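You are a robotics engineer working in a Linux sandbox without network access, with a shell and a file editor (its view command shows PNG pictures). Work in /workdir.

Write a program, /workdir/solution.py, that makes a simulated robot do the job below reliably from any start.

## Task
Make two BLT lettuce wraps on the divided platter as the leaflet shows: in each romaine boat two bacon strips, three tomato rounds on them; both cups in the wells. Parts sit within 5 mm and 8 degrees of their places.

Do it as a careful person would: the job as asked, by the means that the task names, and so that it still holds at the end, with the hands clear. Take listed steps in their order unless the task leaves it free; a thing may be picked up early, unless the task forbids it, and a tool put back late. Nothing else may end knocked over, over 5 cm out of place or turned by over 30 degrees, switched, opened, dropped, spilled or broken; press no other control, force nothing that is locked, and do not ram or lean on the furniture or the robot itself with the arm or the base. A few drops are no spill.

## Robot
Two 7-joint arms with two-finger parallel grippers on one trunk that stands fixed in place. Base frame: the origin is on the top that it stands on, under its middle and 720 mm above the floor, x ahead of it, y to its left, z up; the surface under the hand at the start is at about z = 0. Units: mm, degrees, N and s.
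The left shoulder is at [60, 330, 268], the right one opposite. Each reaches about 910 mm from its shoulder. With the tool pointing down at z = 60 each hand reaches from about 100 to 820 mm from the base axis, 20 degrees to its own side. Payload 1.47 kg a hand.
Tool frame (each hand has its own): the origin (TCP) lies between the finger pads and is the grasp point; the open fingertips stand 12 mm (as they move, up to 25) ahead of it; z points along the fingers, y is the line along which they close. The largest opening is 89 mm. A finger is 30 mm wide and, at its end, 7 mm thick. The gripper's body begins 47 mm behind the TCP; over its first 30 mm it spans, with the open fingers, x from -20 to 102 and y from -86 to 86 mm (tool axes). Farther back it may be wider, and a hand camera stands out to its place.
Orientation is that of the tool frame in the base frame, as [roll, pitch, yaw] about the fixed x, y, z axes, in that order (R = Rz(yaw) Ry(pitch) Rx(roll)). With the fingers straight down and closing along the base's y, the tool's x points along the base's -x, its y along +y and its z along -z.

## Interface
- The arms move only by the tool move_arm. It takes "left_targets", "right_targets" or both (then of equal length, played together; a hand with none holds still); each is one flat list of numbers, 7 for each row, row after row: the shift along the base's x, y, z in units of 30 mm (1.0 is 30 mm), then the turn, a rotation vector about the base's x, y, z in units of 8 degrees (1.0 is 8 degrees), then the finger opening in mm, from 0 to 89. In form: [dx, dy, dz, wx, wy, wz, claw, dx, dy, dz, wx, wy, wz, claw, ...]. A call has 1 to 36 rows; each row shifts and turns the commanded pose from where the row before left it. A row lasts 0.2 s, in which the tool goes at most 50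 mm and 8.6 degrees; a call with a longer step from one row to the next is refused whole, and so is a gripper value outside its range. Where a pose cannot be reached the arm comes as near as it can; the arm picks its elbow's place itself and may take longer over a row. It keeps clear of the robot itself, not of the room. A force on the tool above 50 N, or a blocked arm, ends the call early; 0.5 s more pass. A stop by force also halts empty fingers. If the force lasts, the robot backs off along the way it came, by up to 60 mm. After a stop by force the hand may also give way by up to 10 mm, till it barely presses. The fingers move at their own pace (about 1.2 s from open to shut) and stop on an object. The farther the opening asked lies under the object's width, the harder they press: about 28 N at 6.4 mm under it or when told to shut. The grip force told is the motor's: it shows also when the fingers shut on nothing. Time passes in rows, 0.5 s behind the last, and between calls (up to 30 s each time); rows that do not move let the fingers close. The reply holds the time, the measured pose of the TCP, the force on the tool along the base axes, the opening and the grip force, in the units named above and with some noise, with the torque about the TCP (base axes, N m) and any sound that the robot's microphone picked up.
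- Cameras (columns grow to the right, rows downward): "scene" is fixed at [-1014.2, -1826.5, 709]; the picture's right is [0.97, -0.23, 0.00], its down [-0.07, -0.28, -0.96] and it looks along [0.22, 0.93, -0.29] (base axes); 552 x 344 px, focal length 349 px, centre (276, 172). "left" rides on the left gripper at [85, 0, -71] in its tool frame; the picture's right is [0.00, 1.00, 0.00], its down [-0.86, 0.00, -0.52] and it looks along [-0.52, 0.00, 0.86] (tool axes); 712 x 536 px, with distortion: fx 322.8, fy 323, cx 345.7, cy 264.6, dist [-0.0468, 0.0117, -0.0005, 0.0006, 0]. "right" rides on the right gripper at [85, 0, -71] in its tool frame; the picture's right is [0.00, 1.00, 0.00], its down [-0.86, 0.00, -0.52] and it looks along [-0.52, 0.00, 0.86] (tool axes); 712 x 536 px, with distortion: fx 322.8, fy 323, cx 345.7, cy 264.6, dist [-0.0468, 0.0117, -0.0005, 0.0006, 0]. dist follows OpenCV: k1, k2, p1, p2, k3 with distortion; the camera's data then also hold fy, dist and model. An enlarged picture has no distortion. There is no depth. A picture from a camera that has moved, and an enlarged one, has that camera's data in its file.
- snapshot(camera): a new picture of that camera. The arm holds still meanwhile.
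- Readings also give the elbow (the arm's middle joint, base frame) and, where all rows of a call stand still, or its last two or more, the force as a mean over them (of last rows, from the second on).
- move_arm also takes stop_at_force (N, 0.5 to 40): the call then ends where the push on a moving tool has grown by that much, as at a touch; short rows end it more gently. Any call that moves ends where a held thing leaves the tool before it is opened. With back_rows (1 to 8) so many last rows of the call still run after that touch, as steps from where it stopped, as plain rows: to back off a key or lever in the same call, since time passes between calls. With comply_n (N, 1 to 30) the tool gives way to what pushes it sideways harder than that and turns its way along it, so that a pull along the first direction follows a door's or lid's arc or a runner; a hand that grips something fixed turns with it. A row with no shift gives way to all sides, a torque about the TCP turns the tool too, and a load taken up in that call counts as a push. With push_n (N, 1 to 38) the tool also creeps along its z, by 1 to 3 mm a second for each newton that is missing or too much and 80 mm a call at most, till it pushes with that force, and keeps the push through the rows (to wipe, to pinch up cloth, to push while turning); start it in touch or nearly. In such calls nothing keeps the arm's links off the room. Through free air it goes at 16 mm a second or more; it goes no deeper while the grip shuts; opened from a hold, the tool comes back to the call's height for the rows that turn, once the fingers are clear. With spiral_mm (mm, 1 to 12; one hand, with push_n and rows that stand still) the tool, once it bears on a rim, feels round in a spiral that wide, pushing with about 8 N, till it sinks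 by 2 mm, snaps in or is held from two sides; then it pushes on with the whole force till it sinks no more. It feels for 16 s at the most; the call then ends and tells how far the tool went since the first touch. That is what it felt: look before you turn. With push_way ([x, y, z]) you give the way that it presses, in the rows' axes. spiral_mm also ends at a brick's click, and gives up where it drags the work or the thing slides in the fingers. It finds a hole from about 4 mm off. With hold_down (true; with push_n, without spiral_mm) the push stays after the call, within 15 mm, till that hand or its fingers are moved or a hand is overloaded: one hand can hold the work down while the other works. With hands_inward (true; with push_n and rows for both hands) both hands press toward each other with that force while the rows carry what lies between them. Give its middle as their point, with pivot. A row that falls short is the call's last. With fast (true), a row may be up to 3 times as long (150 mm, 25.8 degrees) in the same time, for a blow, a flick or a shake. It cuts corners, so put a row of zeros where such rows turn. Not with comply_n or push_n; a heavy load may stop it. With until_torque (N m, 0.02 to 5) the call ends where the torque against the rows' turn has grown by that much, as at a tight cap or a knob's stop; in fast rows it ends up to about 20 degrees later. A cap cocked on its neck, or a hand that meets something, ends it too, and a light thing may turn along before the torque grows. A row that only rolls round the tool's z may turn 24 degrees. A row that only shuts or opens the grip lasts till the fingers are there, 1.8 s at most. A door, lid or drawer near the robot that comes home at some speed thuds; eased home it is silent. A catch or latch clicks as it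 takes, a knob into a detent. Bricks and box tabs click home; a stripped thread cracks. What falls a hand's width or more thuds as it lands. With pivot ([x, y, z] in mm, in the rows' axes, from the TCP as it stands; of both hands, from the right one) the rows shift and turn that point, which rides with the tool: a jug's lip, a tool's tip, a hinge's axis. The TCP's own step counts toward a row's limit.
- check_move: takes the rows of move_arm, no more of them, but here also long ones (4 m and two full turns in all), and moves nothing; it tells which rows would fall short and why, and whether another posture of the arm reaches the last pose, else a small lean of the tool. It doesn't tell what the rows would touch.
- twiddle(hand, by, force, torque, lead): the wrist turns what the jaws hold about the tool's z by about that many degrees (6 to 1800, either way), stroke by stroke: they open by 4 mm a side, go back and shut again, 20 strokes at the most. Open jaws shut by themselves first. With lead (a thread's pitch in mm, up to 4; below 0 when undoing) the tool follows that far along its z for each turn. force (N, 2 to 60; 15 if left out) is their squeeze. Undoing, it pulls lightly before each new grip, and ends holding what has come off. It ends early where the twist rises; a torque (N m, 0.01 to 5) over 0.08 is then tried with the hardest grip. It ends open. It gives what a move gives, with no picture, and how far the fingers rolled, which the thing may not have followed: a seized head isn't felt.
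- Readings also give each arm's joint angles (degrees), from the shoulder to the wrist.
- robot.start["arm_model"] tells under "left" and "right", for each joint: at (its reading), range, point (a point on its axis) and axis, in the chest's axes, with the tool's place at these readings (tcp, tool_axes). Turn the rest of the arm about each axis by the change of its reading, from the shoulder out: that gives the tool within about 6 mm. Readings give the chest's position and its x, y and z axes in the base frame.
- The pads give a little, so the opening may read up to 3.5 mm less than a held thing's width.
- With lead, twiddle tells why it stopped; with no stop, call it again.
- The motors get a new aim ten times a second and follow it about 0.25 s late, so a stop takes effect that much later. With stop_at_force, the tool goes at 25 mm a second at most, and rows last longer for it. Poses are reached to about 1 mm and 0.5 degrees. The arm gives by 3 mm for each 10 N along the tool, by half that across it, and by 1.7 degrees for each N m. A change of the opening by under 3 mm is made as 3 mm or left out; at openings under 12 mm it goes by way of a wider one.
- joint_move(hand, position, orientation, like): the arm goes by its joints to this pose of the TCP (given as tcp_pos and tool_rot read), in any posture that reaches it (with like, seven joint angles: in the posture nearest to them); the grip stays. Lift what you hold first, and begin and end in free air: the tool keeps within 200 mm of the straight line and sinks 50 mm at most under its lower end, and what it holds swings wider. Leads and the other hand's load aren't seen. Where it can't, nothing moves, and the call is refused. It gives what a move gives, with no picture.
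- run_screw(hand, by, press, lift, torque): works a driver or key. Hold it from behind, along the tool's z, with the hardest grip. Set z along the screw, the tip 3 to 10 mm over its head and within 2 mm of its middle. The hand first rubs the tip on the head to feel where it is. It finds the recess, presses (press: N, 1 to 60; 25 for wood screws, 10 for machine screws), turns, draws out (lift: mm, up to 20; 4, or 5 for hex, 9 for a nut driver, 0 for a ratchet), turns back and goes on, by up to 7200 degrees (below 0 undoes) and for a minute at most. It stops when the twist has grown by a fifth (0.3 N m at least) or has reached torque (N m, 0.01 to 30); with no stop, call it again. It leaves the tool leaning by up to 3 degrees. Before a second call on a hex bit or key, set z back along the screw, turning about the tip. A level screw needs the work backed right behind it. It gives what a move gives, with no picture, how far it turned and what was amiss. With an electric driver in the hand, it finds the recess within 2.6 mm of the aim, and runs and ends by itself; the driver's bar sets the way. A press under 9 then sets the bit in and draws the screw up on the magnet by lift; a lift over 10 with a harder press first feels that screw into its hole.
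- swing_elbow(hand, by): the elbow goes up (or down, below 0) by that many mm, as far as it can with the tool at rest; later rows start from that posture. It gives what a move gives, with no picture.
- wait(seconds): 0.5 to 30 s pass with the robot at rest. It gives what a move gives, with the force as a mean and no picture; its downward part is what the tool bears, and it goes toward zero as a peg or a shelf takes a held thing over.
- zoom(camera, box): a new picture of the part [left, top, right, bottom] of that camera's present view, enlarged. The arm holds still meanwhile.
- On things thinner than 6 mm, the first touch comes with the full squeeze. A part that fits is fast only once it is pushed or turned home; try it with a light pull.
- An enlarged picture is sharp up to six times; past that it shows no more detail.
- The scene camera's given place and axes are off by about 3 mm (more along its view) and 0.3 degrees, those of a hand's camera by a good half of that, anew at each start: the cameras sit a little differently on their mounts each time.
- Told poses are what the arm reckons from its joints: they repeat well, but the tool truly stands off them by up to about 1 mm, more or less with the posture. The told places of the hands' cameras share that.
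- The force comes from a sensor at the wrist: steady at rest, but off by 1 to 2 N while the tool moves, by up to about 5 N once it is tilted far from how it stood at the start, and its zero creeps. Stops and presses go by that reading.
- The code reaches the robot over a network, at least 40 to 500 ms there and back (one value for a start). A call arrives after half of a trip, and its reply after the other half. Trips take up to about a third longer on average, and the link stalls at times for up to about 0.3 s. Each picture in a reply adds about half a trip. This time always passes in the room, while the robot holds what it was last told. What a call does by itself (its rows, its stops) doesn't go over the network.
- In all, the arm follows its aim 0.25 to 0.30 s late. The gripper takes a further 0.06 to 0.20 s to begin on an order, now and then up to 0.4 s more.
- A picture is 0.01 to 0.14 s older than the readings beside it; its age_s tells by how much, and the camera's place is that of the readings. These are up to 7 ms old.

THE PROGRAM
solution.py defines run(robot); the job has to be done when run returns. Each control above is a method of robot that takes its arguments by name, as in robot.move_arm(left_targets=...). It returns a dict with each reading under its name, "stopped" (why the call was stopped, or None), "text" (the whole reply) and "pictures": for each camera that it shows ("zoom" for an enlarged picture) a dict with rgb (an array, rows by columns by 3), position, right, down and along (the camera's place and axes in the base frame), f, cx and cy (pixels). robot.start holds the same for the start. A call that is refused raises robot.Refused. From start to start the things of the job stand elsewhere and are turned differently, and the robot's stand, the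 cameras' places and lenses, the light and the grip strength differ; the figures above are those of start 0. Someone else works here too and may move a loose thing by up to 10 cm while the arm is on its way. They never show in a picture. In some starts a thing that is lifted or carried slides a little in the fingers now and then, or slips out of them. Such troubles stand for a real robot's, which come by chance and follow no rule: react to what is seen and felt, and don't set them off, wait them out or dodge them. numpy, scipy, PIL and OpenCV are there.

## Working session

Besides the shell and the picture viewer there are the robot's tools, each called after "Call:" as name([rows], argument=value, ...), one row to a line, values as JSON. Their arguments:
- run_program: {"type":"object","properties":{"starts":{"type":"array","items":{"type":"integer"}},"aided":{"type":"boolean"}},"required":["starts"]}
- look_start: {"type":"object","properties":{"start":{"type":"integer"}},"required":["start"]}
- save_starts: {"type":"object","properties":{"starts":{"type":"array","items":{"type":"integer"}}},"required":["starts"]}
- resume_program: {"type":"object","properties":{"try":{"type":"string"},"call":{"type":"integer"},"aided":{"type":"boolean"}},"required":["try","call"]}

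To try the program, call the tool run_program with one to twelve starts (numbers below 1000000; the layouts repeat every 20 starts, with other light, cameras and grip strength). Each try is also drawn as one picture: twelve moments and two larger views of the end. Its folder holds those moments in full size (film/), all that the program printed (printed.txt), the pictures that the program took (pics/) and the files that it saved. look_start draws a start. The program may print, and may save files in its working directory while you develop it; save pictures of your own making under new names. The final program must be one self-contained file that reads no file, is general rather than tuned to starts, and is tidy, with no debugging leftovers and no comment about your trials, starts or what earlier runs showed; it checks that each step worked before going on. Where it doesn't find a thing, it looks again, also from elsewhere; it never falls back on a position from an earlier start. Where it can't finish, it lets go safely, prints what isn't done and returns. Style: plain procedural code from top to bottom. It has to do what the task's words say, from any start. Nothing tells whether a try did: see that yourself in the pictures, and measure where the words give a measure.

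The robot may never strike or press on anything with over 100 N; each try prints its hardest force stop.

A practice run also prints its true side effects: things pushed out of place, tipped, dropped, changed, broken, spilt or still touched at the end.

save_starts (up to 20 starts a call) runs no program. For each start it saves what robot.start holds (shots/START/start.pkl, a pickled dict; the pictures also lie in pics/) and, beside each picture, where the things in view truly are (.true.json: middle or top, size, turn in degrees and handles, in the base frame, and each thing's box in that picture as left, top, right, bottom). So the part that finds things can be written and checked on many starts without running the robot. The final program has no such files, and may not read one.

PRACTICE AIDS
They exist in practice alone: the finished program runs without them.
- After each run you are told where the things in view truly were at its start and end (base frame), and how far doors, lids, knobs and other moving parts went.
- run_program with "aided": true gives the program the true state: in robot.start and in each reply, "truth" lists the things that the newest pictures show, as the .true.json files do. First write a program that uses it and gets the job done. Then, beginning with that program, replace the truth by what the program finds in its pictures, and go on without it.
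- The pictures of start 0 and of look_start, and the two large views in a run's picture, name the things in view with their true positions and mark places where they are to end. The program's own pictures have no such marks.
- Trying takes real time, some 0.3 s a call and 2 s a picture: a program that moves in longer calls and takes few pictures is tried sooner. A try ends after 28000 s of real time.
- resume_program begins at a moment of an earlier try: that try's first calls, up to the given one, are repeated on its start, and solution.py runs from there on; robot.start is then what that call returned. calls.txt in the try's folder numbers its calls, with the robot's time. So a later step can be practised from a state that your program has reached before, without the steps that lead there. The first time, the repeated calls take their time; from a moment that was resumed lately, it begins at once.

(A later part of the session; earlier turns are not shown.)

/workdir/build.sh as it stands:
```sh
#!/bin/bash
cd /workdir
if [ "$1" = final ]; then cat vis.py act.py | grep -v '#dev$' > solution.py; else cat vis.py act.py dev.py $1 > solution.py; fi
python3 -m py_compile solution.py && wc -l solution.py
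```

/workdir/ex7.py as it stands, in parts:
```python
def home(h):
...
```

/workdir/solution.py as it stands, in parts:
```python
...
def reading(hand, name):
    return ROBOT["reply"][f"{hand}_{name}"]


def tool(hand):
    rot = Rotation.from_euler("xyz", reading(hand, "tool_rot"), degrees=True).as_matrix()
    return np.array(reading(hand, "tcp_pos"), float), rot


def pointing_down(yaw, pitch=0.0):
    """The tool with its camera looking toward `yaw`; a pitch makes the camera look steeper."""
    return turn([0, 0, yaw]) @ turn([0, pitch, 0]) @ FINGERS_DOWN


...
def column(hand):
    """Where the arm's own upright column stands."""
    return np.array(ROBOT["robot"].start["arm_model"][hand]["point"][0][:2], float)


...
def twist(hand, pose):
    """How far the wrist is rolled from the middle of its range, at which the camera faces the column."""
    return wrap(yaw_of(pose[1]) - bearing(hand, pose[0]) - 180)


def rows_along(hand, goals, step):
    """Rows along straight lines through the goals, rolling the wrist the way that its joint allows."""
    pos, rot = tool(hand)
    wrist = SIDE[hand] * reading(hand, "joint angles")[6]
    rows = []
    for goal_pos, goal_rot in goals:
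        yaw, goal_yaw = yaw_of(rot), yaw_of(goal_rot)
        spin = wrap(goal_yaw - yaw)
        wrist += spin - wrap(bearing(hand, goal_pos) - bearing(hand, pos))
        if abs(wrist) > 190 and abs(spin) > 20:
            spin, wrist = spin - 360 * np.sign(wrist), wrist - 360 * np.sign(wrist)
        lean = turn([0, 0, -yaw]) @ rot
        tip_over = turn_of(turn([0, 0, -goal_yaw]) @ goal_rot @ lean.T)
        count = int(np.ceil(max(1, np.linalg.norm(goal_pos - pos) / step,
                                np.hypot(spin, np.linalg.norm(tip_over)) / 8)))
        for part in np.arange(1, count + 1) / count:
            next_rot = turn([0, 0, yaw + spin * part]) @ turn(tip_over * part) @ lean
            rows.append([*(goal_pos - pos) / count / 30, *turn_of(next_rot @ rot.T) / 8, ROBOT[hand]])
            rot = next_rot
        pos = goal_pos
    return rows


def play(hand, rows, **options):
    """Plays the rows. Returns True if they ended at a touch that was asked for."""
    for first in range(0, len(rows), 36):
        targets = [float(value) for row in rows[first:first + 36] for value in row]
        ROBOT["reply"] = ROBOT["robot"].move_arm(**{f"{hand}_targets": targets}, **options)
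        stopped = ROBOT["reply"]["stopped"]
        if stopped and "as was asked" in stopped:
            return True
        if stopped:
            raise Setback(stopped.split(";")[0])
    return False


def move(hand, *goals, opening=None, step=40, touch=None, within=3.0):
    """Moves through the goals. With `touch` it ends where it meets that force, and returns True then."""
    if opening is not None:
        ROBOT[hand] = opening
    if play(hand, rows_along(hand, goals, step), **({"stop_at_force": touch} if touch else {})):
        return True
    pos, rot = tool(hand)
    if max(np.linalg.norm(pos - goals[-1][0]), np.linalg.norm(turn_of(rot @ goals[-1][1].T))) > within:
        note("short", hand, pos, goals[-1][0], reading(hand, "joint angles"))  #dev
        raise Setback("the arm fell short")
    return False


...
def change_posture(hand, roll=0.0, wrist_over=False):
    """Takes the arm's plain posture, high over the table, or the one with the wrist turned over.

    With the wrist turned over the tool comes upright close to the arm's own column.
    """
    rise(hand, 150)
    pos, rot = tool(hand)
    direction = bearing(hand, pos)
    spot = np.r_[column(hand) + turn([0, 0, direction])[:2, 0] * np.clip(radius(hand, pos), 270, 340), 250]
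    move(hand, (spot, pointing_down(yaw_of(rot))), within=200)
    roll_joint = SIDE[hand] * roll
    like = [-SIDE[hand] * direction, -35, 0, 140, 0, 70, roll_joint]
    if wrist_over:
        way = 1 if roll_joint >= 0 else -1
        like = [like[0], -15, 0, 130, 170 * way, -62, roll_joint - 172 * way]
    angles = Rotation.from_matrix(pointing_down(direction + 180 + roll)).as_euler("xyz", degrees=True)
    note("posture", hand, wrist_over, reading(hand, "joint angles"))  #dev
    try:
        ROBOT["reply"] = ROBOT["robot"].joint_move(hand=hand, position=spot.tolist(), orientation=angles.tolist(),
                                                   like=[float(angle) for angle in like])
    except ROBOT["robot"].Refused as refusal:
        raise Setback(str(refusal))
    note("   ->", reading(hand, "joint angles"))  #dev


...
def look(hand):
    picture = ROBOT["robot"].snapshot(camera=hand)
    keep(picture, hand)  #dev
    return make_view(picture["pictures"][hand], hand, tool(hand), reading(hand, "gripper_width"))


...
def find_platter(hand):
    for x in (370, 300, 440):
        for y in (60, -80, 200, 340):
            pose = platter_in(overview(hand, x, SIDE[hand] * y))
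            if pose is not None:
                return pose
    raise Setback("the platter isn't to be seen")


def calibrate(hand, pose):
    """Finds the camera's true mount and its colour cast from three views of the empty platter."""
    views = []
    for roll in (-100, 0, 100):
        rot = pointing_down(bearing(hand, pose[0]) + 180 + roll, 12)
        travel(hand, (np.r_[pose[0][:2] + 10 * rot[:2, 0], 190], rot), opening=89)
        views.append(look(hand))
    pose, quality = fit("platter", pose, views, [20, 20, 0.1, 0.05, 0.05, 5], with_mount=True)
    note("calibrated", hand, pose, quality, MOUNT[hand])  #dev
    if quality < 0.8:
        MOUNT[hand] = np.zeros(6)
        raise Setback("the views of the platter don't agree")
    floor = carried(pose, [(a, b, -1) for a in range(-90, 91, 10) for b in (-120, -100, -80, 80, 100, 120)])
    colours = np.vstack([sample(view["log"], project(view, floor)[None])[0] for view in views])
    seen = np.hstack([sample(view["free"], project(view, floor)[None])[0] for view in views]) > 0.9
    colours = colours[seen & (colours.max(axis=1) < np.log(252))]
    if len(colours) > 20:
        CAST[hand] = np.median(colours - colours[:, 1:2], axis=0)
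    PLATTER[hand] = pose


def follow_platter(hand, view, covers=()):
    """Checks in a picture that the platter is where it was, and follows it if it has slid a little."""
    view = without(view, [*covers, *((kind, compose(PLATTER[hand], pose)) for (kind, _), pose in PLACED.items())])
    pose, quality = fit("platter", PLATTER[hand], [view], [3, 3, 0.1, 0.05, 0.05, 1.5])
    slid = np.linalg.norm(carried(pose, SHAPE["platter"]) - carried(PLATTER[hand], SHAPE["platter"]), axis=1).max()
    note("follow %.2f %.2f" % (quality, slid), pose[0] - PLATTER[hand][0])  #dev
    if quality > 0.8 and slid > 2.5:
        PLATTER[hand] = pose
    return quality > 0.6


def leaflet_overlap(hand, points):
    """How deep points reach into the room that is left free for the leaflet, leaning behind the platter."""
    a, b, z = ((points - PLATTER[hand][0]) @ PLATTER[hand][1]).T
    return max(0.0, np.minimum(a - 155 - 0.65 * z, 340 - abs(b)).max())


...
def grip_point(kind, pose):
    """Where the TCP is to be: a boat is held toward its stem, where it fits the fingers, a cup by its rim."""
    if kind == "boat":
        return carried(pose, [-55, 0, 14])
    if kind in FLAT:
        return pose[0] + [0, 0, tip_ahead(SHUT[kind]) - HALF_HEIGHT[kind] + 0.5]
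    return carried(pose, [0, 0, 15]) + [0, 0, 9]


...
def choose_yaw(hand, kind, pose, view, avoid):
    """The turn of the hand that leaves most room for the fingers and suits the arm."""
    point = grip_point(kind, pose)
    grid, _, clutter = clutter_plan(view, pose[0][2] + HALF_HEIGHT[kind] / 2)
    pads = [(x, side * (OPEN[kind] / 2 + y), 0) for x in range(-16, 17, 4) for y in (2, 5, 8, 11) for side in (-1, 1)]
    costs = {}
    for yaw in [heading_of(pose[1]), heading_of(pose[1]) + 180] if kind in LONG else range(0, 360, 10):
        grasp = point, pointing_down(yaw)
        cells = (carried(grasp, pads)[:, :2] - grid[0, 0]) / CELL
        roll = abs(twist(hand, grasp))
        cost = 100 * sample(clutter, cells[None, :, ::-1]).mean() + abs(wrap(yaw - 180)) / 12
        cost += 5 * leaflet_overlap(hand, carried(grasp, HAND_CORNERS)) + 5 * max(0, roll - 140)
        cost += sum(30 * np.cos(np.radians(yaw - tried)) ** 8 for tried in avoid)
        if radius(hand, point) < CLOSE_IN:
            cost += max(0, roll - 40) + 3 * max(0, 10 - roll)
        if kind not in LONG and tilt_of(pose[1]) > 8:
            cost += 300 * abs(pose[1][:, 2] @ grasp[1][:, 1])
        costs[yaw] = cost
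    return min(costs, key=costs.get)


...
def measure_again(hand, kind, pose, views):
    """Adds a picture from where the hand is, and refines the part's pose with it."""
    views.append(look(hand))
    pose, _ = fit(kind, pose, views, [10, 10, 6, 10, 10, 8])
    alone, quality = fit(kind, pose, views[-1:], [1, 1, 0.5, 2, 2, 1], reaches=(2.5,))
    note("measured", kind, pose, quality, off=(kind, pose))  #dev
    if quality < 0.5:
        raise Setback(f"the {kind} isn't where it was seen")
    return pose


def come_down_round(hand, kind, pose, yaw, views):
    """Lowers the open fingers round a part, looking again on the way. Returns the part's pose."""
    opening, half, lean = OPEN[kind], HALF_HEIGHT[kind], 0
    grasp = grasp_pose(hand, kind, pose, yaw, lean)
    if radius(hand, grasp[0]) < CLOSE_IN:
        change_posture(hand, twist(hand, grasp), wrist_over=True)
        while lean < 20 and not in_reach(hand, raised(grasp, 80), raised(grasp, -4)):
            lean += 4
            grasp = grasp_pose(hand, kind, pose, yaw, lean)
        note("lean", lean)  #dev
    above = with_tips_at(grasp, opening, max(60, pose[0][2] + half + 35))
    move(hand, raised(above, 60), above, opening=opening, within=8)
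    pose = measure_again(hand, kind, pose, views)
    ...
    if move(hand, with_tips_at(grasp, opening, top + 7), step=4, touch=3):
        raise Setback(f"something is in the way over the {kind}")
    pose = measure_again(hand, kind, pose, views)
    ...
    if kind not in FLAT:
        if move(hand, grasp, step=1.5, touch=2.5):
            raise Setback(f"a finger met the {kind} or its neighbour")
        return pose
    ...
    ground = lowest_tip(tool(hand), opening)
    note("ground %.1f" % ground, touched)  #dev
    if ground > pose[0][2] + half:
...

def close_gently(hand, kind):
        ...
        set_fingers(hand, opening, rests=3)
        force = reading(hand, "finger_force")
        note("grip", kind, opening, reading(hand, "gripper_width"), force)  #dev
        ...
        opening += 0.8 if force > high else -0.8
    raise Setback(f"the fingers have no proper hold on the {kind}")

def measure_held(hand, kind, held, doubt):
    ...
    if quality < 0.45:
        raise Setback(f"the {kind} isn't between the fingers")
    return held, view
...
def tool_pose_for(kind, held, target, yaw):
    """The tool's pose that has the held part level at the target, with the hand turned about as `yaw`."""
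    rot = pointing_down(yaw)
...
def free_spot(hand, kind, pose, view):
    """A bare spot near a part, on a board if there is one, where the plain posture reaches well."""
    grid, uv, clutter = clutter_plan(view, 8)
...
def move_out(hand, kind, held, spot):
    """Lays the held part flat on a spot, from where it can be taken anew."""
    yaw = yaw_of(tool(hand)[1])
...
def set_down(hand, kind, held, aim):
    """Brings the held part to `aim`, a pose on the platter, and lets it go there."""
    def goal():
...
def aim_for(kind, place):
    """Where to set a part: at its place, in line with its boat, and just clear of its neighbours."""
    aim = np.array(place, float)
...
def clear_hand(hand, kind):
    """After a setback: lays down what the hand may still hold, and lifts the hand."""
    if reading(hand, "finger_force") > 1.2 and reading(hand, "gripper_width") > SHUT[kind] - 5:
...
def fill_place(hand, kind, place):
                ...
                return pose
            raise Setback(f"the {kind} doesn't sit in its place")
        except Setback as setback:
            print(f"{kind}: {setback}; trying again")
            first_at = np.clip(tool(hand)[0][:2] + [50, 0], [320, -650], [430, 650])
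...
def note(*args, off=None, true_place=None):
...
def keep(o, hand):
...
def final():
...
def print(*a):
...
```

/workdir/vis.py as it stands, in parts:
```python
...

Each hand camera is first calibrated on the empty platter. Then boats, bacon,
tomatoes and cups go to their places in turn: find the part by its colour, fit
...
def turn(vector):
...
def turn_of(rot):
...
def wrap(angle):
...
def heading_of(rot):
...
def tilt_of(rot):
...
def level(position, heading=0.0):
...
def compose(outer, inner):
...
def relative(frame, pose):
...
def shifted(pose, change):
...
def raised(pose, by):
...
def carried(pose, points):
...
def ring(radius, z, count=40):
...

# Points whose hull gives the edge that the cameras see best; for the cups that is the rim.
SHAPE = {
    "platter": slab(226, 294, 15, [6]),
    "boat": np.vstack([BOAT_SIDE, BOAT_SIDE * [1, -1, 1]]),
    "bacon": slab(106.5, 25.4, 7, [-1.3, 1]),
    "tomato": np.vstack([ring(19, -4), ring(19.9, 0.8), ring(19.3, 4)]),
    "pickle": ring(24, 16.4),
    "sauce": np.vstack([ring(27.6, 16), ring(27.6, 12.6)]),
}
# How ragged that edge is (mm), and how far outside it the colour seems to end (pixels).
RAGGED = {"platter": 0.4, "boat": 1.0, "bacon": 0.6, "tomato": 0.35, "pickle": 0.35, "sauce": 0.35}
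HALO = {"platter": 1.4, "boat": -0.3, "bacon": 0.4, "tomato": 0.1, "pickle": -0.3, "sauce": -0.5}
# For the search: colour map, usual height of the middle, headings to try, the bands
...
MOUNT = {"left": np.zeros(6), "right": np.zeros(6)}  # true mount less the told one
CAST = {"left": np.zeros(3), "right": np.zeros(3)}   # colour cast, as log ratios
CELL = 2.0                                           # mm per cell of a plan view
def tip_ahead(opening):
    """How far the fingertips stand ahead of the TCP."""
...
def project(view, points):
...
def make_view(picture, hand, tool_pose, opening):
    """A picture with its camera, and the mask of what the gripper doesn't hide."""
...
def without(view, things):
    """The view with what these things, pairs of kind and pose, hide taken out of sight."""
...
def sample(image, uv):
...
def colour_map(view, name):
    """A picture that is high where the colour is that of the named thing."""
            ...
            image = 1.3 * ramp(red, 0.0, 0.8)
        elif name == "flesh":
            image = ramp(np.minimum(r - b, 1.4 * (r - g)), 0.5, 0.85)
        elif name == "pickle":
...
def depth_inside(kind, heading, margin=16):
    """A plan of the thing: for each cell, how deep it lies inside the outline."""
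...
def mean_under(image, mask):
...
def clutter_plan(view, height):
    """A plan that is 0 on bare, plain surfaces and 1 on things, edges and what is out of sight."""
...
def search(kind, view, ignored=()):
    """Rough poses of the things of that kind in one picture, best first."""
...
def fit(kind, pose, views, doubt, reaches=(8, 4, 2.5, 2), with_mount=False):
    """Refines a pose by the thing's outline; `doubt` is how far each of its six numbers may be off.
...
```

```bash
cd /workdir; cp act.py act_old.py; cp vis.py vis_old.py
python3 - <<'E'
s=open('vis.py').read()
s=s.replace('''# Points whose hull gives the edge that the cameras see best; for the cups that is the rim.
''','''# Points whose hull gives the edge that the cameras see best: for the cups that is the rim,
# and for a "topping", a tomato round that lies on bacon, it is the bright top face.
''')
s=s.replace('''    "pickle": ring(24, 16.4),
''','''    "topping": ring(19.5, 4),
    "pickle": ring(24, 16.4),
''')
s=s.replace('"tomato": 0.35, "pickle"','"tomato": 0.35, "topping": 0.35, "pickle"').replace('"tomato": 0.1, "pickle"','"tomato": 0.1, "topping": 0, "pickle"')
s=s.replace('''        elif name == "flesh":
''','''        elif name == "topping":
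            image = r + (r - g) / 4
        elif name == "flesh":
''')
open('vis.py','w').write(s)
E
cat > act.py <<'E'


# ---------------------------------------------------------------- moving

SIDE = {"left": 1, "right": -1}
FINGERS_DOWN = np.diag([-1.0, 1.0, -1.0])
ROBOT = {}  # the robot, its last reply, each hand's ordered opening, and where a slip was felt


class Setback(Exception):
    """A step didn't work as planned."""


def reading(hand, name):
    return ROBOT["reply"][f"{hand}_{name}"]


def tool(hand):
    rot = Rotation.from_euler("xyz", reading(hand, "tool_rot"), degrees=True).as_matrix()
    return np.array(reading(hand, "tcp_pos"), float), rot


def pointing_down(yaw, pitch=0.0):
    """The tool with its camera looking toward `yaw`; a pitch makes the camera look steeper."""
    return turn([0, 0, yaw]) @ turn([0, pitch, 0]) @ FINGERS_DOWN


def yaw_of(rot):
    return heading_of(rot @ FINGERS_DOWN)


def column(hand):
    """Where the arm's own upright column stands."""
    return np.array(ROBOT["robot"].start["arm_model"][hand]["point"][0][:2], float)


def radius(hand, position):
    return np.linalg.norm(position[..., :2] - column(hand), axis=-1)


def bearing(hand, position):
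    dx, dy = position[:2] - column(hand)
    return np.degrees(np.arctan2(dy, dx))


def outward(hand, position):
    return turn([0, 0, bearing(hand, position)])[:, 0]


def twist(hand, pose):
    """How far the wrist is rolled from the middle of its range, at which the camera faces the column."""
    return wrap(yaw_of(pose[1]) - bearing(hand, pose[0]) - 180)


def rows_to(hand, goal, step):
    """Rows along the straight line to the goal, rolling the wrist the way that its joint allows."""
    pos, rot = tool(hand)
    yaw, goal_yaw = yaw_of(rot), yaw_of(goal[1])
    spin = wrap(goal_yaw - yaw)
    wrist = SIDE[hand] * reading(hand, "joint angles")[6] + spin - wrap(bearing(hand, goal[0]) - bearing(hand, pos))
    if abs(wrist) > 190 and abs(spin) > 20:
        spin -= 360 * np.sign(wrist)
    lean = turn([0, 0, -yaw]) @ rot
    tip_over = turn_of(turn([0, 0, -goal_yaw]) @ goal[1] @ lean.T)
    count = int(np.ceil(max(1, np.linalg.norm(goal[0] - pos) / step, np.hypot(spin, np.linalg.norm(tip_over)) / 8)))
    rows = []
    for part in np.arange(1, count + 1) / count:
        next_rot = turn([0, 0, yaw + spin * part]) @ turn(tip_over * part) @ lean
        rows.append([*(goal[0] - pos) / count / 30, *turn_of(next_rot @ rot.T) / 8, ROBOT[hand]])
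        rot = next_rot
    return rows


def play(hand, rows, **options):
    """Plays the rows. Returns why they were cut short, or an empty text."""
    for first in range(0, len(rows), 36):
        targets = [float(value) for row in rows[first:first + 36] for value in row]
        ROBOT["reply"] = ROBOT["robot"].move_arm(**{f"{hand}_targets": targets}, **options)
        if ROBOT["reply"]["stopped"]:
            return ROBOT["reply"]["stopped"]
    return ""


def move(hand, goal, opening=None, step=40, touch=None, within=3.0):
    """Moves to the goal. With `touch` it ends where it meets that force, and returns True then.

    A light grip can feel like a slip, so a slip is only noted here; the next picture decides.
    """
    if opening is not None:
        ROBOT[hand] = opening
    for _ in range(12):
        stopped = play(hand, rows_to(hand, goal, step), **({"stop_at_force": touch} if touch else {}))
        if "left the tool" not in stopped:
            break
        ROBOT["slip"] = tool(hand)[0]
        note("slip felt", ROBOT["slip"], reading(hand, "gripper_width"), reading(hand, "finger_force"))  #dev
    if "as was asked" in stopped:
        return True
    if stopped:
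        raise Setback(stopped.split(";")[0])
    pos, rot = tool(hand)
    if max(np.linalg.norm(pos - goal[0]), np.linalg.norm(turn_of(rot @ goal[1].T))) > within:
        note("short", hand, pos, goal[0], reading(hand, "joint angles"))  #dev
        raise Setback("the arm fell short")
    return False


def set_fingers(hand, opening, rests=1):
    ROBOT[hand] = opening
    if play(hand, [[0, 0, 0, 0, 0, 0, opening]] * (1 + rests)):
        ROBOT["reply"] = ROBOT["robot"].wait(seconds=2)


def at_height(hand, pose, height):
    """The pose at another height; close to the column, the way up slants outward."""
    slant = np.clip(150 - radius(hand, pose[0]), 0, max(0, 0.7 * (height - 55)))
    return np.r_[pose[0][:2], height] + slant * outward(hand, pose[0]), pose[1]


def rise(hand, height, step=40):
    if tool(hand)[0][2] < height - 1:
        move(hand, at_height(hand, tool(hand), height), step=step, within=25)


def change_posture(hand, roll=0.0, wrist_over=False):
    """Takes the arm's plain posture, high over the table, or the one with the wrist turned over.

    With the wrist turned over the tool comes upright close to the arm's own column.
    """
    rise(hand, 130)
    pos, rot = tool(hand)
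    direction, roll_joint = bearing(hand, pos), SIDE[hand] * roll
    like = [-SIDE[hand] * direction, -35, 0, 140, 0, 70, roll_joint]
    if wrist_over:
        way = 1 if roll_joint >= 0 else -1
        like = [like[0], -15, 0, 130, 170 * way, -62, roll_joint - 172 * way]
    angles = Rotation.from_matrix(pointing_down(direction + 180 + roll)).as_euler("xyz", degrees=True)
    for reach, height in ((np.clip(radius(hand, pos), 270, 340), 250), (360, 330), (260, 330)):
        spot = np.r_[column(hand), height] + reach * outward(hand, pos)
        move(hand, (spot, pointing_down(yaw_of(rot))), within=np.inf)
        note("posture", hand, wrist_over, reading(hand, "joint angles"))  #dev
        try:
            ROBOT["reply"] = ROBOT["robot"].joint_move(hand=hand, position=spot.tolist(), orientation=angles.tolist(),
                                                       like=[float(angle) for angle in like])
            return
        except ROBOT["robot"].Refused:
            continue
    raise Setback("the arm finds no way into its other posture")


def travel(hand, goal):
    """Takes the empty hand, open, to a pose well above the table, in the plain posture."""
    rise(hand, 110)
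    if abs(reading(hand, "joint angles")[4]) > 90:
        change_posture(hand)
    move(hand, goal, opening=89, within=np.inf)
    joints = reading(hand, "joint angles")
    if max(abs(joints[2]), abs(joints[4])) > 50 or np.linalg.norm(tool(hand)[0] - goal[0]) > 15:
        change_posture(hand)
        move(hand, goal, within=np.inf)


def park(hand):
    travel(hand, (np.array([300.0, SIDE[hand] * 480, 260]), pointing_down(180)))


def look(hand):
    picture = ROBOT["robot"].snapshot(camera=hand)
    keep(picture, hand)  #dev
    return make_view(picture["pictures"][hand], hand, tool(hand), reading(hand, "gripper_width"))


def overview(hand, x, y, height=270.0):
    travel(hand, (np.array([x, y, height]), pointing_down(180, 15)))
    return look(hand)


# ---------------------------------------------------------------- the platter

# The leaflet's places in its order, as (ahead, left, up) from the platter's middle. Of one
# kind the place farthest from the hand comes first, so that nothing is carried over it later.
PLACES = {
    "boat": [(0, -96, 12), (0, 96, 12)],
    "bacon": [(3, lane + side, 4) for lane in (96, -96) for side in (14, -14)],
    "tomato": [(ahead, lane, 10) for lane in (96, -96) for ahead in (44, 3, -38)],
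    "pickle": [(52, 0, 15.5)],
    "sauce": [(-52, 0, 15.5)],
}
PLATTER = {}  # its pose as each hand measures it
PLACED = {}   # for each filled place, as a pair of kind and position: the part's pose on the platter


def open_places(kind):
    return [place for place in PLACES[kind] if (kind, place) not in PLACED]


def placed_parts(hand):
    return [(kind, compose(PLATTER[hand], pose)) for (kind, _), pose in PLACED.items()]


def find_platter(hand):
    for x in (370, 300, 440):
        for y in (60, -80, 200, 340):
            view = overview(hand, x, SIDE[hand] * y)
            for rough in search("platter", view)[:3]:
                pose, quality = fit("platter", rough, [view], [10, 10, 3, 0.5, 0.5, 5])
                note("platter", pose, quality)  #dev
                if quality > 0.88:
                    return level([*pose[0][:2], 7], heading_of(pose[1]))
    raise Setback("the platter isn't to be seen")


def calibrate(hand, pose):
    """Finds the camera's true mount and its colour cast from three views of the empty platter."""
    for _ in range(3):
        views = []
        for roll in (-100, 0, 100):
            rot = pointing_down(bearing(hand, pose[0]) + 180 + roll, 12)
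            travel(hand, (np.r_[pose[0][:2] + 10 * rot[:2, 0], 190], rot))
            views.append(look(hand))
        pose, quality = fit("platter", pose, views, [20, 20, 0.1, 0.05, 0.05, 5], with_mount=True)
        note("calibrated", hand, pose, quality, MOUNT[hand])  #dev
        if quality > 0.8:
            break
        MOUNT[hand] = np.zeros(6)
        pose = find_platter(hand)
    else:
        raise Setback("the views of the platter don't agree")
    floor = carried(pose, [(a, b, -1) for a in range(-90, 91, 10) for b in (-120, -100, -80, 80, 100, 120)])
    colours = np.vstack([sample(view["log"], project(view, floor)[None])[0] for view in views])
    seen = np.hstack([sample(view["free"], project(view, floor)[None])[0] for view in views]) > 0.9
    colours = colours[seen & (colours.max(axis=1) < np.log(252))]
    if len(colours) > 20:
        CAST[hand] = np.median(colours - colours[:, 1:2], axis=0)
    PLATTER[hand] = pose


def follow_platter(hand, view, cover=()):
    """Whether a picture shows the platter where it was; if it has slid a little, that is taken up."""
    pose, quality = fit("platter", PLATTER[hand], [without(view, [*cover, *placed_parts(hand)])],
                        [3, 3, 0.1, 0.05, 0.05, 1.5])
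    slid = np.linalg.norm(carried(pose, SHAPE["platter"]) - carried(PLATTER[hand], SHAPE["platter"]), axis=1).max()
    note("follow %.2f %.2f" % (quality, slid), pose[0] - PLATTER[hand][0])  #dev
    if quality > 0.85 and slid > 2.5:
        PLATTER[hand] = pose
    return quality > 0.55


def platter_view(hand):
    """A picture of the whole platter, which is sought anew if it has been moved."""
    view = overview(hand, PLATTER[hand][0][0] + 40, PLATTER[hand][0][1], 220.0)
    if not follow_platter(hand, view):
        PLATTER["left"] = PLATTER["right"] = find_platter(hand)
        view = overview(hand, PLATTER[hand][0][0] + 40, PLATTER[hand][0][1], 220.0)
    return view


def leaflet_overlap(hand, points):
    """How deep points reach into the room that is left free for the leaflet, leaning behind the platter."""
    a, b, z = ((points - PLATTER[hand][0]) @ PLATTER[hand][1]).T
    return max(0.0, np.minimum(a - 155 - 0.65 * z, 340 - abs(b)).max())


def on_platter(hand, position, margin=10):
    a, b, _ = PLATTER[hand][1].T @ (position - PLATTER[hand][0]).T
    return (abs(a) < 113 + margin) & (abs(b) < 147 + margin)


# ---------------------------------------------------------------- picking up

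LONG = ("boat", "bacon")
FLAT = ("bacon", "tomato")
HALF_HEIGHT = {"boat": 13, "bacon": 2, "tomato": 4, "pickle": 16.5, "sauce": 16.5}
# The openings to come down with, to grip and to let go; the food takes only about a millimetre's squeeze.
OPEN = {"boat": 89, "bacon": 36, "tomato": 49, "pickle": 70, "sauce": 70}
SHUT = {"boat": 76.5, "bacon": 26, "tomato": 38.5, "pickle": 53, "sauce": 53}
LET_GO = {"boat": 89, "bacon": 31, "tomato": 44, "pickle": 64, "sauce": 64}
# How much tighter the grip may get where it keeps failing, and the least force that it must show.
TIGHTER = {"boat": 1.5, "bacon": 0.5, "tomato": 1.8, "pickle": 1, "sauce": 1}
LEAST_GRIP = {"boat": 2.5, "bacon": 0.2, "tomato": 0, "pickle": 3, "sauce": 3}
CLOSE_IN = 200  # nearer to the column than this, the plain posture can't hold the tool upright
HAND_CORNERS = np.array([(x, y, z) for x in (-20, 115) for y in (-86, 86) for z in (-47, -90)])
IN_HAND_DOUBT = [1.0, 0.5, 3, 1.5, 6, 1.5]  # a held part may slide or sag between the pads


def grip_point(kind, pose):
    """Where the TCP is to be: a boat is held toward its stem, where it fits the fingers, a cup by its rim."""
    if kind == "boat":
        return carried(pose, [-55, 0, 14])
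    if kind in FLAT:
        return pose[0] + [0, 0, tip_ahead(SHUT[kind]) - HALF_HEIGHT[kind] + 0.5]
    return carried(pose, [0, 0, 15]) + [0, 0, 9]


def is_close_in(hand, kind, pose):
    return radius(hand, grip_point(kind, pose)) < CLOSE_IN


def loose_parts(hand, kind, view):
    """The parts of that kind in a picture that aren't in their places yet, with how well each shows."""
    found = []
    placed = [pose for other_kind, pose in placed_parts(hand) if other_kind == kind]
    for rough in search(kind, view, placed):
        pose, quality = fit(kind, rough, [view], [10, 10, 2, 8, 8, 8], reaches=(12, 6, 3, 2))
        known = any(np.linalg.norm(pose[0][:2] - other[0][:2]) < 10 for other in placed)
        least = 0.8 if leaflet_overlap(hand, pose[0][None] * [1, 1, 0]) else 0.55
        note("  seen", kind, pose, quality, known)  #dev
        if quality > least and not known and radius(hand, pose[0]) < 680:
            found.append((pose, quality))
    return found


def find_part(hand, kind, lost_at=None):
    """Looks from one spot after another for a part. Returns its pose and the picture that shows it.

    After a setback it looks on the platter first, and then where that happened.
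    """
    spots = []
    if lost_at is not None:
        view = platter_view(hand)
        for pose, _ in loose_parts(hand, kind, view):
            if on_platter(hand, pose[0]):
                return pose, view
        spots.append(np.clip(lost_at[:2] + [50, 0], [320, -650], [430, 650]))
    spots += [PLATTER[hand][0][:2] + [ahead, SIDE[hand] * aside]
              for ahead in (60, -10, 130) for aside in (310, 190, 430, 0, 550, -150)]
    for spot in spots:
        view = overview(hand, *spot)
        found = loose_parts(hand, kind, view)
        if found:
            near = spot if lost_at is None else lost_at[:2]
            pose, _ = min(found, key=lambda part: (part[1] < 0.7, not on_platter(hand, part[0][0]),
                                                   is_close_in(hand, kind, part[0]),
                                                   np.linalg.norm(part[0][0][:2] - near)))
            return pose, view
    return None, None


def choose_yaw(hand, kind, pose, view, avoid):
    """The turn of the hand that leaves most room for the fingers and suits the arm."""
    point = grip_point(kind, pose)
    grid, _, clutter = clutter_plan(view, pose[0][2] + HALF_HEIGHT[kind] / 2)
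    pads = [(x, side * (OPEN[kind] / 2 + y), 0) for x in range(-16, 17, 4) for y in (2, 5, 8, 11) for side in (-1, 1)]
    costs = {}
    for yaw in [heading_of(pose[1]), heading_of(pose[1]) + 180] if kind in LONG else range(0, 360, 10):
        grasp = point, pointing_down(yaw)
        cells = (carried(grasp, pads)[:, :2] - grid[0, 0]) / CELL
        roll = abs(twist(hand, grasp))
        cost = 100 * sample(clutter, cells[None, :, ::-1]).mean() + abs(wrap(yaw - 180)) / 12
        cost += 5 * leaflet_overlap(hand, carried(grasp, HAND_CORNERS)) + 5 * max(0, roll - 140)
        cost += sum(30 * np.cos(np.radians(yaw - tried)) ** 8 for tried in avoid)
        if is_close_in(hand, kind, pose):
            cost += 2 * max(0, roll - np.clip(radius(hand, point) - 85, 20, 45)) + 3 * max(0, 10 - roll)
        if kind not in LONG and tilt_of(pose[1]) > 10:
            cost += 300 * abs(pose[1][:, 2] @ grasp[1][:, 1])
        costs[yaw] = cost
    return min(costs, key=costs.get)


def grasp_pose(hand, kind, pose, yaw):
    """The tool's pose for the grip: in line with a long part, and leaning away from a column close by."""
    point, rot = grip_point(kind, pose), pointing_down(yaw)
    if kind in LONG:
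        heading, slope = heading_of(pose[1]), np.degrees(np.arcsin(pose[1][2, 0]))
        pitch = np.clip(-slope, -25, 25) if abs(slope) > 4 else 0
        rot = turn([0, 0, heading]) @ turn([0, pitch, 0]) @ pointing_down(0 if abs(wrap(yaw - heading)) < 90 else 180)
    away, distance = outward(hand, point), radius(hand, point)
    lean = np.clip(0.65 * (138 - distance), 0, 21)
    leaning = turn(np.cross([0, 0, lean], away)) @ rot
    if kind in FLAT:  # the leaning fingertips' low corner must come beside the part
        point = point - away * np.clip(distance - 101, 0, 0.35 * lean)
    return point + (rot - leaning)[:, 2] * (tip_ahead(SHUT[kind]) if kind in FLAT else 9), leaning


def lowest_tip(pose, opening):
    return carried(pose, [(x, y, tip_ahead(opening)) for x in (-15, 15)
                          for y in (-opening / 2 - 7, opening / 2 + 7)])[:, 2].min()


def with_tips_at(pose, opening, height):
    return raised(pose, height - lowest_tip(pose, opening))


def measure_again(hand, kind, pose, views):
    """Adds a picture from where the hand is, and refines the part's pose with it."""
    views.append(look(hand))
    pose, _ = fit(kind, pose, views, [10, 10, 6, 10, 10, 8])
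    _, quality = fit(kind, pose, views[-1:], [1, 1, 0.5, 2, 2, 1], reaches=(2.5,))
    note("measured", kind, pose, quality, off=(kind, pose))  #dev
    if quality < 0.5:
        raise Setback(f"the {kind} isn't where it was seen")
    return pose


def come_down_round(hand, kind, pose, yaw, view):
    """Lowers the open fingers round a part, looking again on the way. Returns the part's pose."""
    opening, half, views = OPEN[kind], HALF_HEIGHT[kind], [view]
    grasp = grasp_pose(hand, kind, pose, yaw)
    if is_close_in(hand, kind, pose):
        change_posture(hand, twist(hand, grasp), wrist_over=True)
    height = with_tips_at(grasp, opening, max(60, pose[0][2] + half + 35))[0][2]
    move(hand, at_height(hand, grasp, height + 60), opening=opening, within=40)
    move(hand, at_height(hand, grasp, height), step=30, within=8)
    pose = measure_again(hand, kind, pose, views)
    top = pose[0][2] + half + SHAPE[kind][:, 1].max() * np.sin(np.radians(tilt_of(pose[1])))
    if move(hand, with_tips_at(grasp_pose(hand, kind, pose, yaw), opening, top + 7), step=4, touch=3, within=5):
        raise Setback(f"something is in the way over the {kind}")
    pose = measure_again(hand, kind, pose, views)
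    grasp = grasp_pose(hand, kind, pose, yaw)
    move(hand, with_tips_at(grasp, opening, top + 5), step=4)
    if kind not in FLAT:
        if move(hand, grasp, step=1.5, touch=2.5):
            raise Setback(f"a finger met the {kind} or its neighbour")
        return pose
    touched = move(hand, with_tips_at(grasp, opening, pose[0][2] - half - 3), step=1, touch=2)
    ground = lowest_tip(tool(hand), opening)
    note("ground %.1f" % ground, touched)  #dev
    if ground > pose[0][2] + half + 0.7:
        raise Setback(f"a finger met the {kind} or its neighbour")
    if touched:
        move(hand, raised(tool(hand), 0.3 + tip_ahead(SHUT[kind]) - tip_ahead(opening)))
        if tilt_of(pose[1]) < 8 and abs(ground + half - pose[0][2]) < 3:
            pose = level([*pose[0][:2], ground + half - 0.2], heading_of(pose[1]))
    return pose


def measure_held(hand, kind, held, doubt):
    """The held part's pose in the tool frame, and the picture that shows it.

    If it doesn't show, the hand looks once more against another background.
    """
    for again in (False, True):
        if again:
            rise(hand, tool(hand)[0][2] + 35, step=10)
        view = look(hand)
        pose, quality = fit(kind, held, [dict(view, camera=relative(tool(hand), view["camera"]))], doubt)
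        note("held", kind, pose[0], turn_of(pose[1] @ FINGERS_DOWN)[:2], quality, reading(hand, "finger_force"), off=(kind, compose(tool(hand), pose)))  #dev
        if quality > 0.5 and abs(pose[0][2] - held[0][2]) < (20 if kind == "boat" else 8):
            return pose, view
    if reading(hand, "finger_force") < 0.5:
        set_fingers(hand, LET_GO[kind])
    raise Setback(f"the {kind} isn't between the fingers")


def pick_up(hand, kind, pose, view, tried):
    """Grips a part, in another way than those in `tried`. Returns its pose in the tool frame."""
    yaw = choose_yaw(hand, kind, pose, view, tried)
    opening = SHUT[kind] - TIGHTER[kind] * np.clip((len(tried) - 1) / 2, 0, 1)
    tried.append(yaw)
    note("PICK", kind, pose, yaw)  #dev
    pose = come_down_round(hand, kind, pose, yaw, view)
    set_fingers(hand, opening + 3.5)  # this centres the part, so that the last stroke is short and soft
    set_fingers(hand, opening, rests=3)
    note("grip", kind, opening, reading(hand, "gripper_width"), reading(hand, "finger_force"), "WILD" if ROBOT["reply"]["t"] < 0 else "")  #dev
    if reading(hand, "finger_force") < LEAST_GRIP[kind]:
        raise Setback(f"the fingers have no proper hold on the {kind}")
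    position, rot = relative(tool(hand), pose)
    return measure_held(hand, kind, (position * [1, 0, 1], rot), [3, 1, 0.5, 2, 3, 2])[0]


# ---------------------------------------------------------------- setting down

def turned_by(kind, rot):
    """How far a part is turned from the way it is to lie; a strip may lie either way round."""
    return {"boat": heading_of(rot), "bacon": wrap(2 * heading_of(rot)) / 2}.get(kind, 0.0)


def tool_pose_for(kind, held, target, yaw):
    """The tool's pose that has the held part level at the target, with the hand turned about as `yaw`."""
    rot = pointing_down(yaw)
    normal = rot @ held[1][:, 2]
    axis = np.cross(normal * np.sign(normal[2]), [0, 0, 1])
    tilt = tilt_of(rot @ held[1])
    if tilt > (2 if kind == "boat" else 5):
        rot = turn(axis / np.linalg.norm(axis) * min(tilt, 15)) @ rot
    rot = turn([0, 0, -turned_by(kind, target[1].T @ rot @ held[1])]) @ rot
    return target[0] - rot @ held[0], rot


def carry(hand, kind, held, goal):
    """Lifts the held part just clear of everything on the table and brings it over the goal."""
    height = (65 if kind == "boat" else 48) + HALF_HEIGHT[kind] - (goal[1] @ held[0])[2]
    move(hand, raised(tool(hand), 10), step=5, within=8)
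    rise(hand, height, step=25)
    move(hand, (np.r_[goal[0][:2], height], goal[1]), step=30)


def let_go(hand, kind):
    set_fingers(hand, LET_GO[kind], rests=2)
    move(hand, raised(tool(hand), 25), step=8, within=15)


def free_spot(hand, kind, pose, view):
    """A bare spot near a part, on a board if there is one, where the plain posture reaches well."""
    grid, uv, clutter = clutter_plan(view, 8)
    room = depth_inside(kind, heading_of(pose[1]), margin=20) > -14
    cost = 3000 * (1 - mean_under(1 - clutter, room)) + np.linalg.norm(grid - pose[0][:2], axis=2)
    cost += 120 * mean_under(sample(colour_map(view, "wood"), uv), room)
    grip_offset = grip_point(kind, pose)[:2] - pose[0][:2]
    points = np.c_[grid.reshape(-1, 2), np.zeros(cost.size)]
    cost[(radius(hand, grid + grip_offset) < CLOSE_IN + 15) | on_platter(hand, points, 40).reshape(cost.shape)] = np.inf
    note("spot", grid[np.unravel_index(cost.argmin(), cost.shape)], cost.min())  #dev
    return level([*grid[np.unravel_index(cost.argmin(), cost.shape)], 8 + HALF_HEIGHT[kind]], heading_of(pose[1]))


def move_out(hand, kind, held, spot):
    """Lays the held part flat on a spot, from where it can be taken anew."""
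    yaw = yaw_of(tool(hand)[1])
    if kind not in LONG:
        yaw += wrap(bearing(hand, spot[0]) - bearing(hand, tool(hand)[0]))
    goal = tool_pose_for(kind, held, spot, yaw)
    carry(hand, kind, held, goal)
    held, _ = measure_held(hand, kind, held, IN_HAND_DOUBT)
    if not move(hand, raised(goal, 8), step=4, touch=3):
        move(hand, raised(goal, -12), step=1, touch=2)
    let_go(hand, kind)


def set_down(hand, kind, held, aim):
    """Brings the held part to `aim`, a pose on the platter, and lets it go there."""
    def goal(above=0.0):
        pose = tool_pose_for(kind, held, compose(PLATTER[hand], aim), heading_of(PLATTER[hand][1]) + 180)
        # Food is let go just above its bed, so that the fingers stay off the boat's sloping walls.
        tips = 22.5 if kind == "bacon" else 17
        return raised(pose, above + max(0, tips - lowest_tip(pose, SHUT[kind])))

    if kind == "boat" and np.linalg.norm(goal()[0] - tool(hand)[0]) < 30:
        move(hand, raised(tool(hand), 10), step=5)
    else:
        # The last stretch comes in from the side, so that it doesn't pass over the part's neighbours.
        aside = 70 * SIDE[hand] if kind in LONG + FLAT else 0
        carry(hand, kind, held, (goal()[0] + PLATTER[hand][1][:, 1] * aside, goal()[1]))
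        held, view = measure_held(hand, kind, held, IN_HAND_DOUBT)
        follow_platter(hand, view, [(kind, compose(tool(hand), held))])
        move(hand, (np.r_[goal()[0][:2], tool(hand)[0][2]], goal()[1]), step=25)
    move(hand, goal(12), step=10)
    held, _ = measure_held(hand, kind, held, IN_HAND_DOUBT)
    move(hand, goal(8), step=4)
    touched = move(hand, goal(0 if kind in FLAT else -1.5), step=1.3, touch=2.5)
    note("down", touched, tool(hand)[0] - goal()[0], reading(hand, "force"), reading(hand, "joint angles"))  #dev
    let_go(hand, kind)


def slide(hand, kind, pose, aim):
    """Draws a flat part from one pose on the platter to another, with the shut fingertips resting on it."""
    over = compose(PLATTER[hand], pose)[0], pointing_down(heading_of(PLATTER[hand][1]) + 180)
    move(hand, with_tips_at(over, 0, 70), opening=0, within=8)
    set_fingers(hand, 0)
    move(hand, with_tips_at(over, 0, 38), step=15)
    top = over[0][2] + HALF_HEIGHT[kind]
    if move(hand, with_tips_at(over, 0, top + 6), step=3, touch=2) \
            or move(hand, with_tips_at(over, 0, top - 4), step=1, touch=2):
        shift = 1.1 * PLATTER[hand][1] @ (aim[0] - pose[0]) * [1, 1, 0]  # the part lags a little
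        goal = shifted(tool(hand), np.r_[shift, 0, 0, -turned_by(kind, pose[1])])
        note("SLIDE", kind, shift, lowest_tip(tool(hand), 0))  #dev
        play(hand, rows_to(hand, goal, 1.5), push_n=2)
    rise(hand, 70, step=10)


def clear_hand(hand, kind):
    """After a setback: lays down what the hand may still hold, and lifts the hand."""
    if 0 < ROBOT[hand] < LET_GO[kind]:
        move(hand, with_tips_at(tool(hand), ROBOT[hand], 0), step=1.5, touch=2, within=np.inf)
        let_go(hand, kind)
    rise(hand, 110, step=15)


# ---------------------------------------------------------------- checking

def aim_for(kind, place):
    """Where to set a part: at its place, in line with its boat, and just clear of its neighbours."""
    aim = np.array(place, float)
    if kind not in FLAT:
        return level(aim)
    for (other_kind, other_place), pose in PLACED.items():
        apart = np.subtract(place, other_place)
        if other_kind == "boat" and abs(apart[1]) < 30:
            aim[:2] += (carried(pose, apart) - place)[:2] / 2 + (apart[:2] - [3, 0]) * [0.03, 0.06]
    axis, gap = (1, 29.3) if kind == "bacon" else (0, 41.7)
    for (other_kind, _), pose in PLACED.items():
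        apart = aim - pose[0]
        if other_kind == kind and np.linalg.norm(apart[:2]) < gap:
            aim[axis] += np.sign(apart[axis]) * min(gap - abs(apart[axis]), 2)
    return level(aim)


def pose_on_platter(hand, kind, guess, view):
    """The pose on the platter of a part near `guess`; None if the picture doesn't show it there."""
    look_as = "topping" if kind == "tomato" else kind
    pose, quality = fit(look_as, compose(PLATTER[hand], guess), [view], [5, 5, 0.5, 3, 3, 5])
    near = min(PLACES[kind], key=lambda place: np.linalg.norm(guess[0] - place))  #dev
    note("placed", kind, near, relative(PLATTER[hand], pose)[0] - near, heading_of(relative(PLATTER[hand], pose)[1]), tilt_of(pose[1]), quality, off=(kind, pose), true_place=near)  #dev
    return relative(PLATTER[hand], pose) if quality > 0.65 else None


def measure_placed(hand, kind, guess):
    """The same, from close by and from up to three sides."""
    for ahead, aside in ((15, 0), (-25, -40), (40, 40)):
        spot = carried(PLATTER[hand], [guess[0][0] / 2 + ahead, 0.8 * guess[0][1] + aside, 150])
        rise(hand, 90)
        move(hand, (spot, pointing_down(heading_of(PLATTER[hand][1]) + 180, 10)), opening=89, within=20)
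        view = look(hand)
        if not follow_platter(hand, view, [(kind, compose(PLATTER[hand], guess))]):
            continue
        pose = pose_on_platter(hand, kind, guess, view)
        if pose is not None:
            return pose
    return None


def sits_well(kind, place, pose, slack=0.0):
    """Whether a part is safely within the task's limits, and leaves its neighbours their room."""
    if pose is None:
        return False
    most_off, most_turned = (3.3, 3.5) if kind == "boat" else (3.7, 6)
    room = {"bacon": 26.2, "tomato": 38.8}.get(kind, 0)
    others = [PLACED.get((kind, other), level(other))[0] for other in PLACES[kind] if other != place]
    return (np.linalg.norm(pose[0][:2] - place[:2]) < most_off + slack and tilt_of(pose[1]) < 7
            and abs(turned_by(kind, pose[1])) < most_turned + slack
            and all(np.linalg.norm((pose[0] - other)[:2]) > room - slack for other in others))


def settle(hand, kind, place, guess):
    """Measures the part at a place and slides a flat one home. Returns whether it sits well then."""
    for slides_left in range(3 if kind in FLAT else 0, -1, -1):
        pose = measure_placed(hand, kind, guess)
        if sits_well(kind, place, pose):
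            PLACED[kind, place] = pose
            return True
        if pose is None or not slides_left:
            return False
        guess = aim_for(kind, place)
        slide(hand, kind, pose, guess)


def check_platter(hand):
    """Measures the placed parts anew, and reopens the places of those that have shifted."""
    view = platter_view(hand)
    bacon_covered = any(kind == "tomato" for kind, _ in PLACED)
    for (kind, place), guess in list(PLACED.items()):
        if kind == "bacon" and bacon_covered:
            continue
        if not sits_well(kind, place, pose_on_platter(hand, kind, guess, view), 0.8) \
                and not sits_well(kind, place, measure_placed(hand, kind, guess), 0.8):
            print(f"a {kind} has left its place")
            del PLACED[kind, place]


# ---------------------------------------------------------------- the job

def place_one(hand, kind, pose, view, tried):
    """Takes a part to an open place, or one step toward it."""
    position, rot = relative(PLATTER[hand], pose)
    place = min(open_places(kind), key=lambda place: np.linalg.norm(position[:2] - place[:2]))
    if np.linalg.norm(position[:2] - place[:2]) > 25 or abs(turned_by(kind, rot)) > 20:
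        place = open_places(kind)[0]
    elif settle(hand, kind, place, level([*position[:2], place[2]], turned_by(kind, rot))):
        return
    held = pick_up(hand, kind, pose, view, tried)
    aslant = kind not in LONG and tilt_of(tool(hand)[1] @ held[1]) > 10
    if is_close_in(hand, kind, pose) or (aslant and not on_platter(hand, pose[0])):
        move_out(hand, kind, held, free_spot(hand, kind, pose, view))
        return
    aim = aim_for(kind, place)
    set_down(hand, kind, held, aim)
    if not settle(hand, kind, place, aim):
        raise Setback(f"the {kind} doesn't sit in its place")


def fill_places(hand, kind):
    lost_at, tried, setbacks = None, [], 0
    for _ in range(2 * len(PLACES[kind]) + 16):
        pose, view = find_part(hand, kind, lost_at)
        if pose is None:
            raise Setback(f"no more {kind} is to be seen")
        ROBOT["slip"] = None
        try:
            place_one(hand, kind, pose, view, tried)
            lost_at, tried, setbacks = None, [], 0
        except Setback as setback:
            print(f"{kind}: {setback}")
            lost_at = tool(hand)[0] if ROBOT["slip"] is None else ROBOT["slip"]
            setbacks += 1
            clear_hand(hand, kind)
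        if not open_places(kind):
            return
        if setbacks > 8:
            break
    raise Setback(f"too many setbacks with the {kind}")


def run(robot):
    ROBOT.update(robot=robot, reply=robot.start, left=89, right=89, slip=None)
    try:
        park("left")
        calibrate("right", find_platter("right"))
        park("right")
        calibrate("left", PLATTER["right"])
        for _ in range(3 * len(PLACES)):
            unfinished = [kind for kind in PLACES if open_places(kind)]
            if not unfinished:
                break
            hand, idle_hand = ("right", "left") if unfinished[0] in FLAT else ("left", "right")
            park(idle_hand)
            fill_places(hand, unfinished[0])
            check_platter(hand)
    except Setback as setback:
        print(f"giving up: {setback}")
        for hand in SIDE:
            set_fingers(hand, 89)
            play(hand, rows_to(hand, at_height(hand, tool(hand), 270), 20))
    for kind in PLACES:
        if open_places(kind):
            print(f"not done: {len(open_places(kind))} of {len(PLACES[kind])} places for {kind}")
    final()  #dev
E
sed -i 's/, "WILD" if ROBOT\["reply"\]\["t"\] < 0 else "")  #dev/)  #dev/' act.py
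./build.sh; python3 -m pyflakes solution.py 2>/dev/null | head
```

```text
1100 solution.py
```

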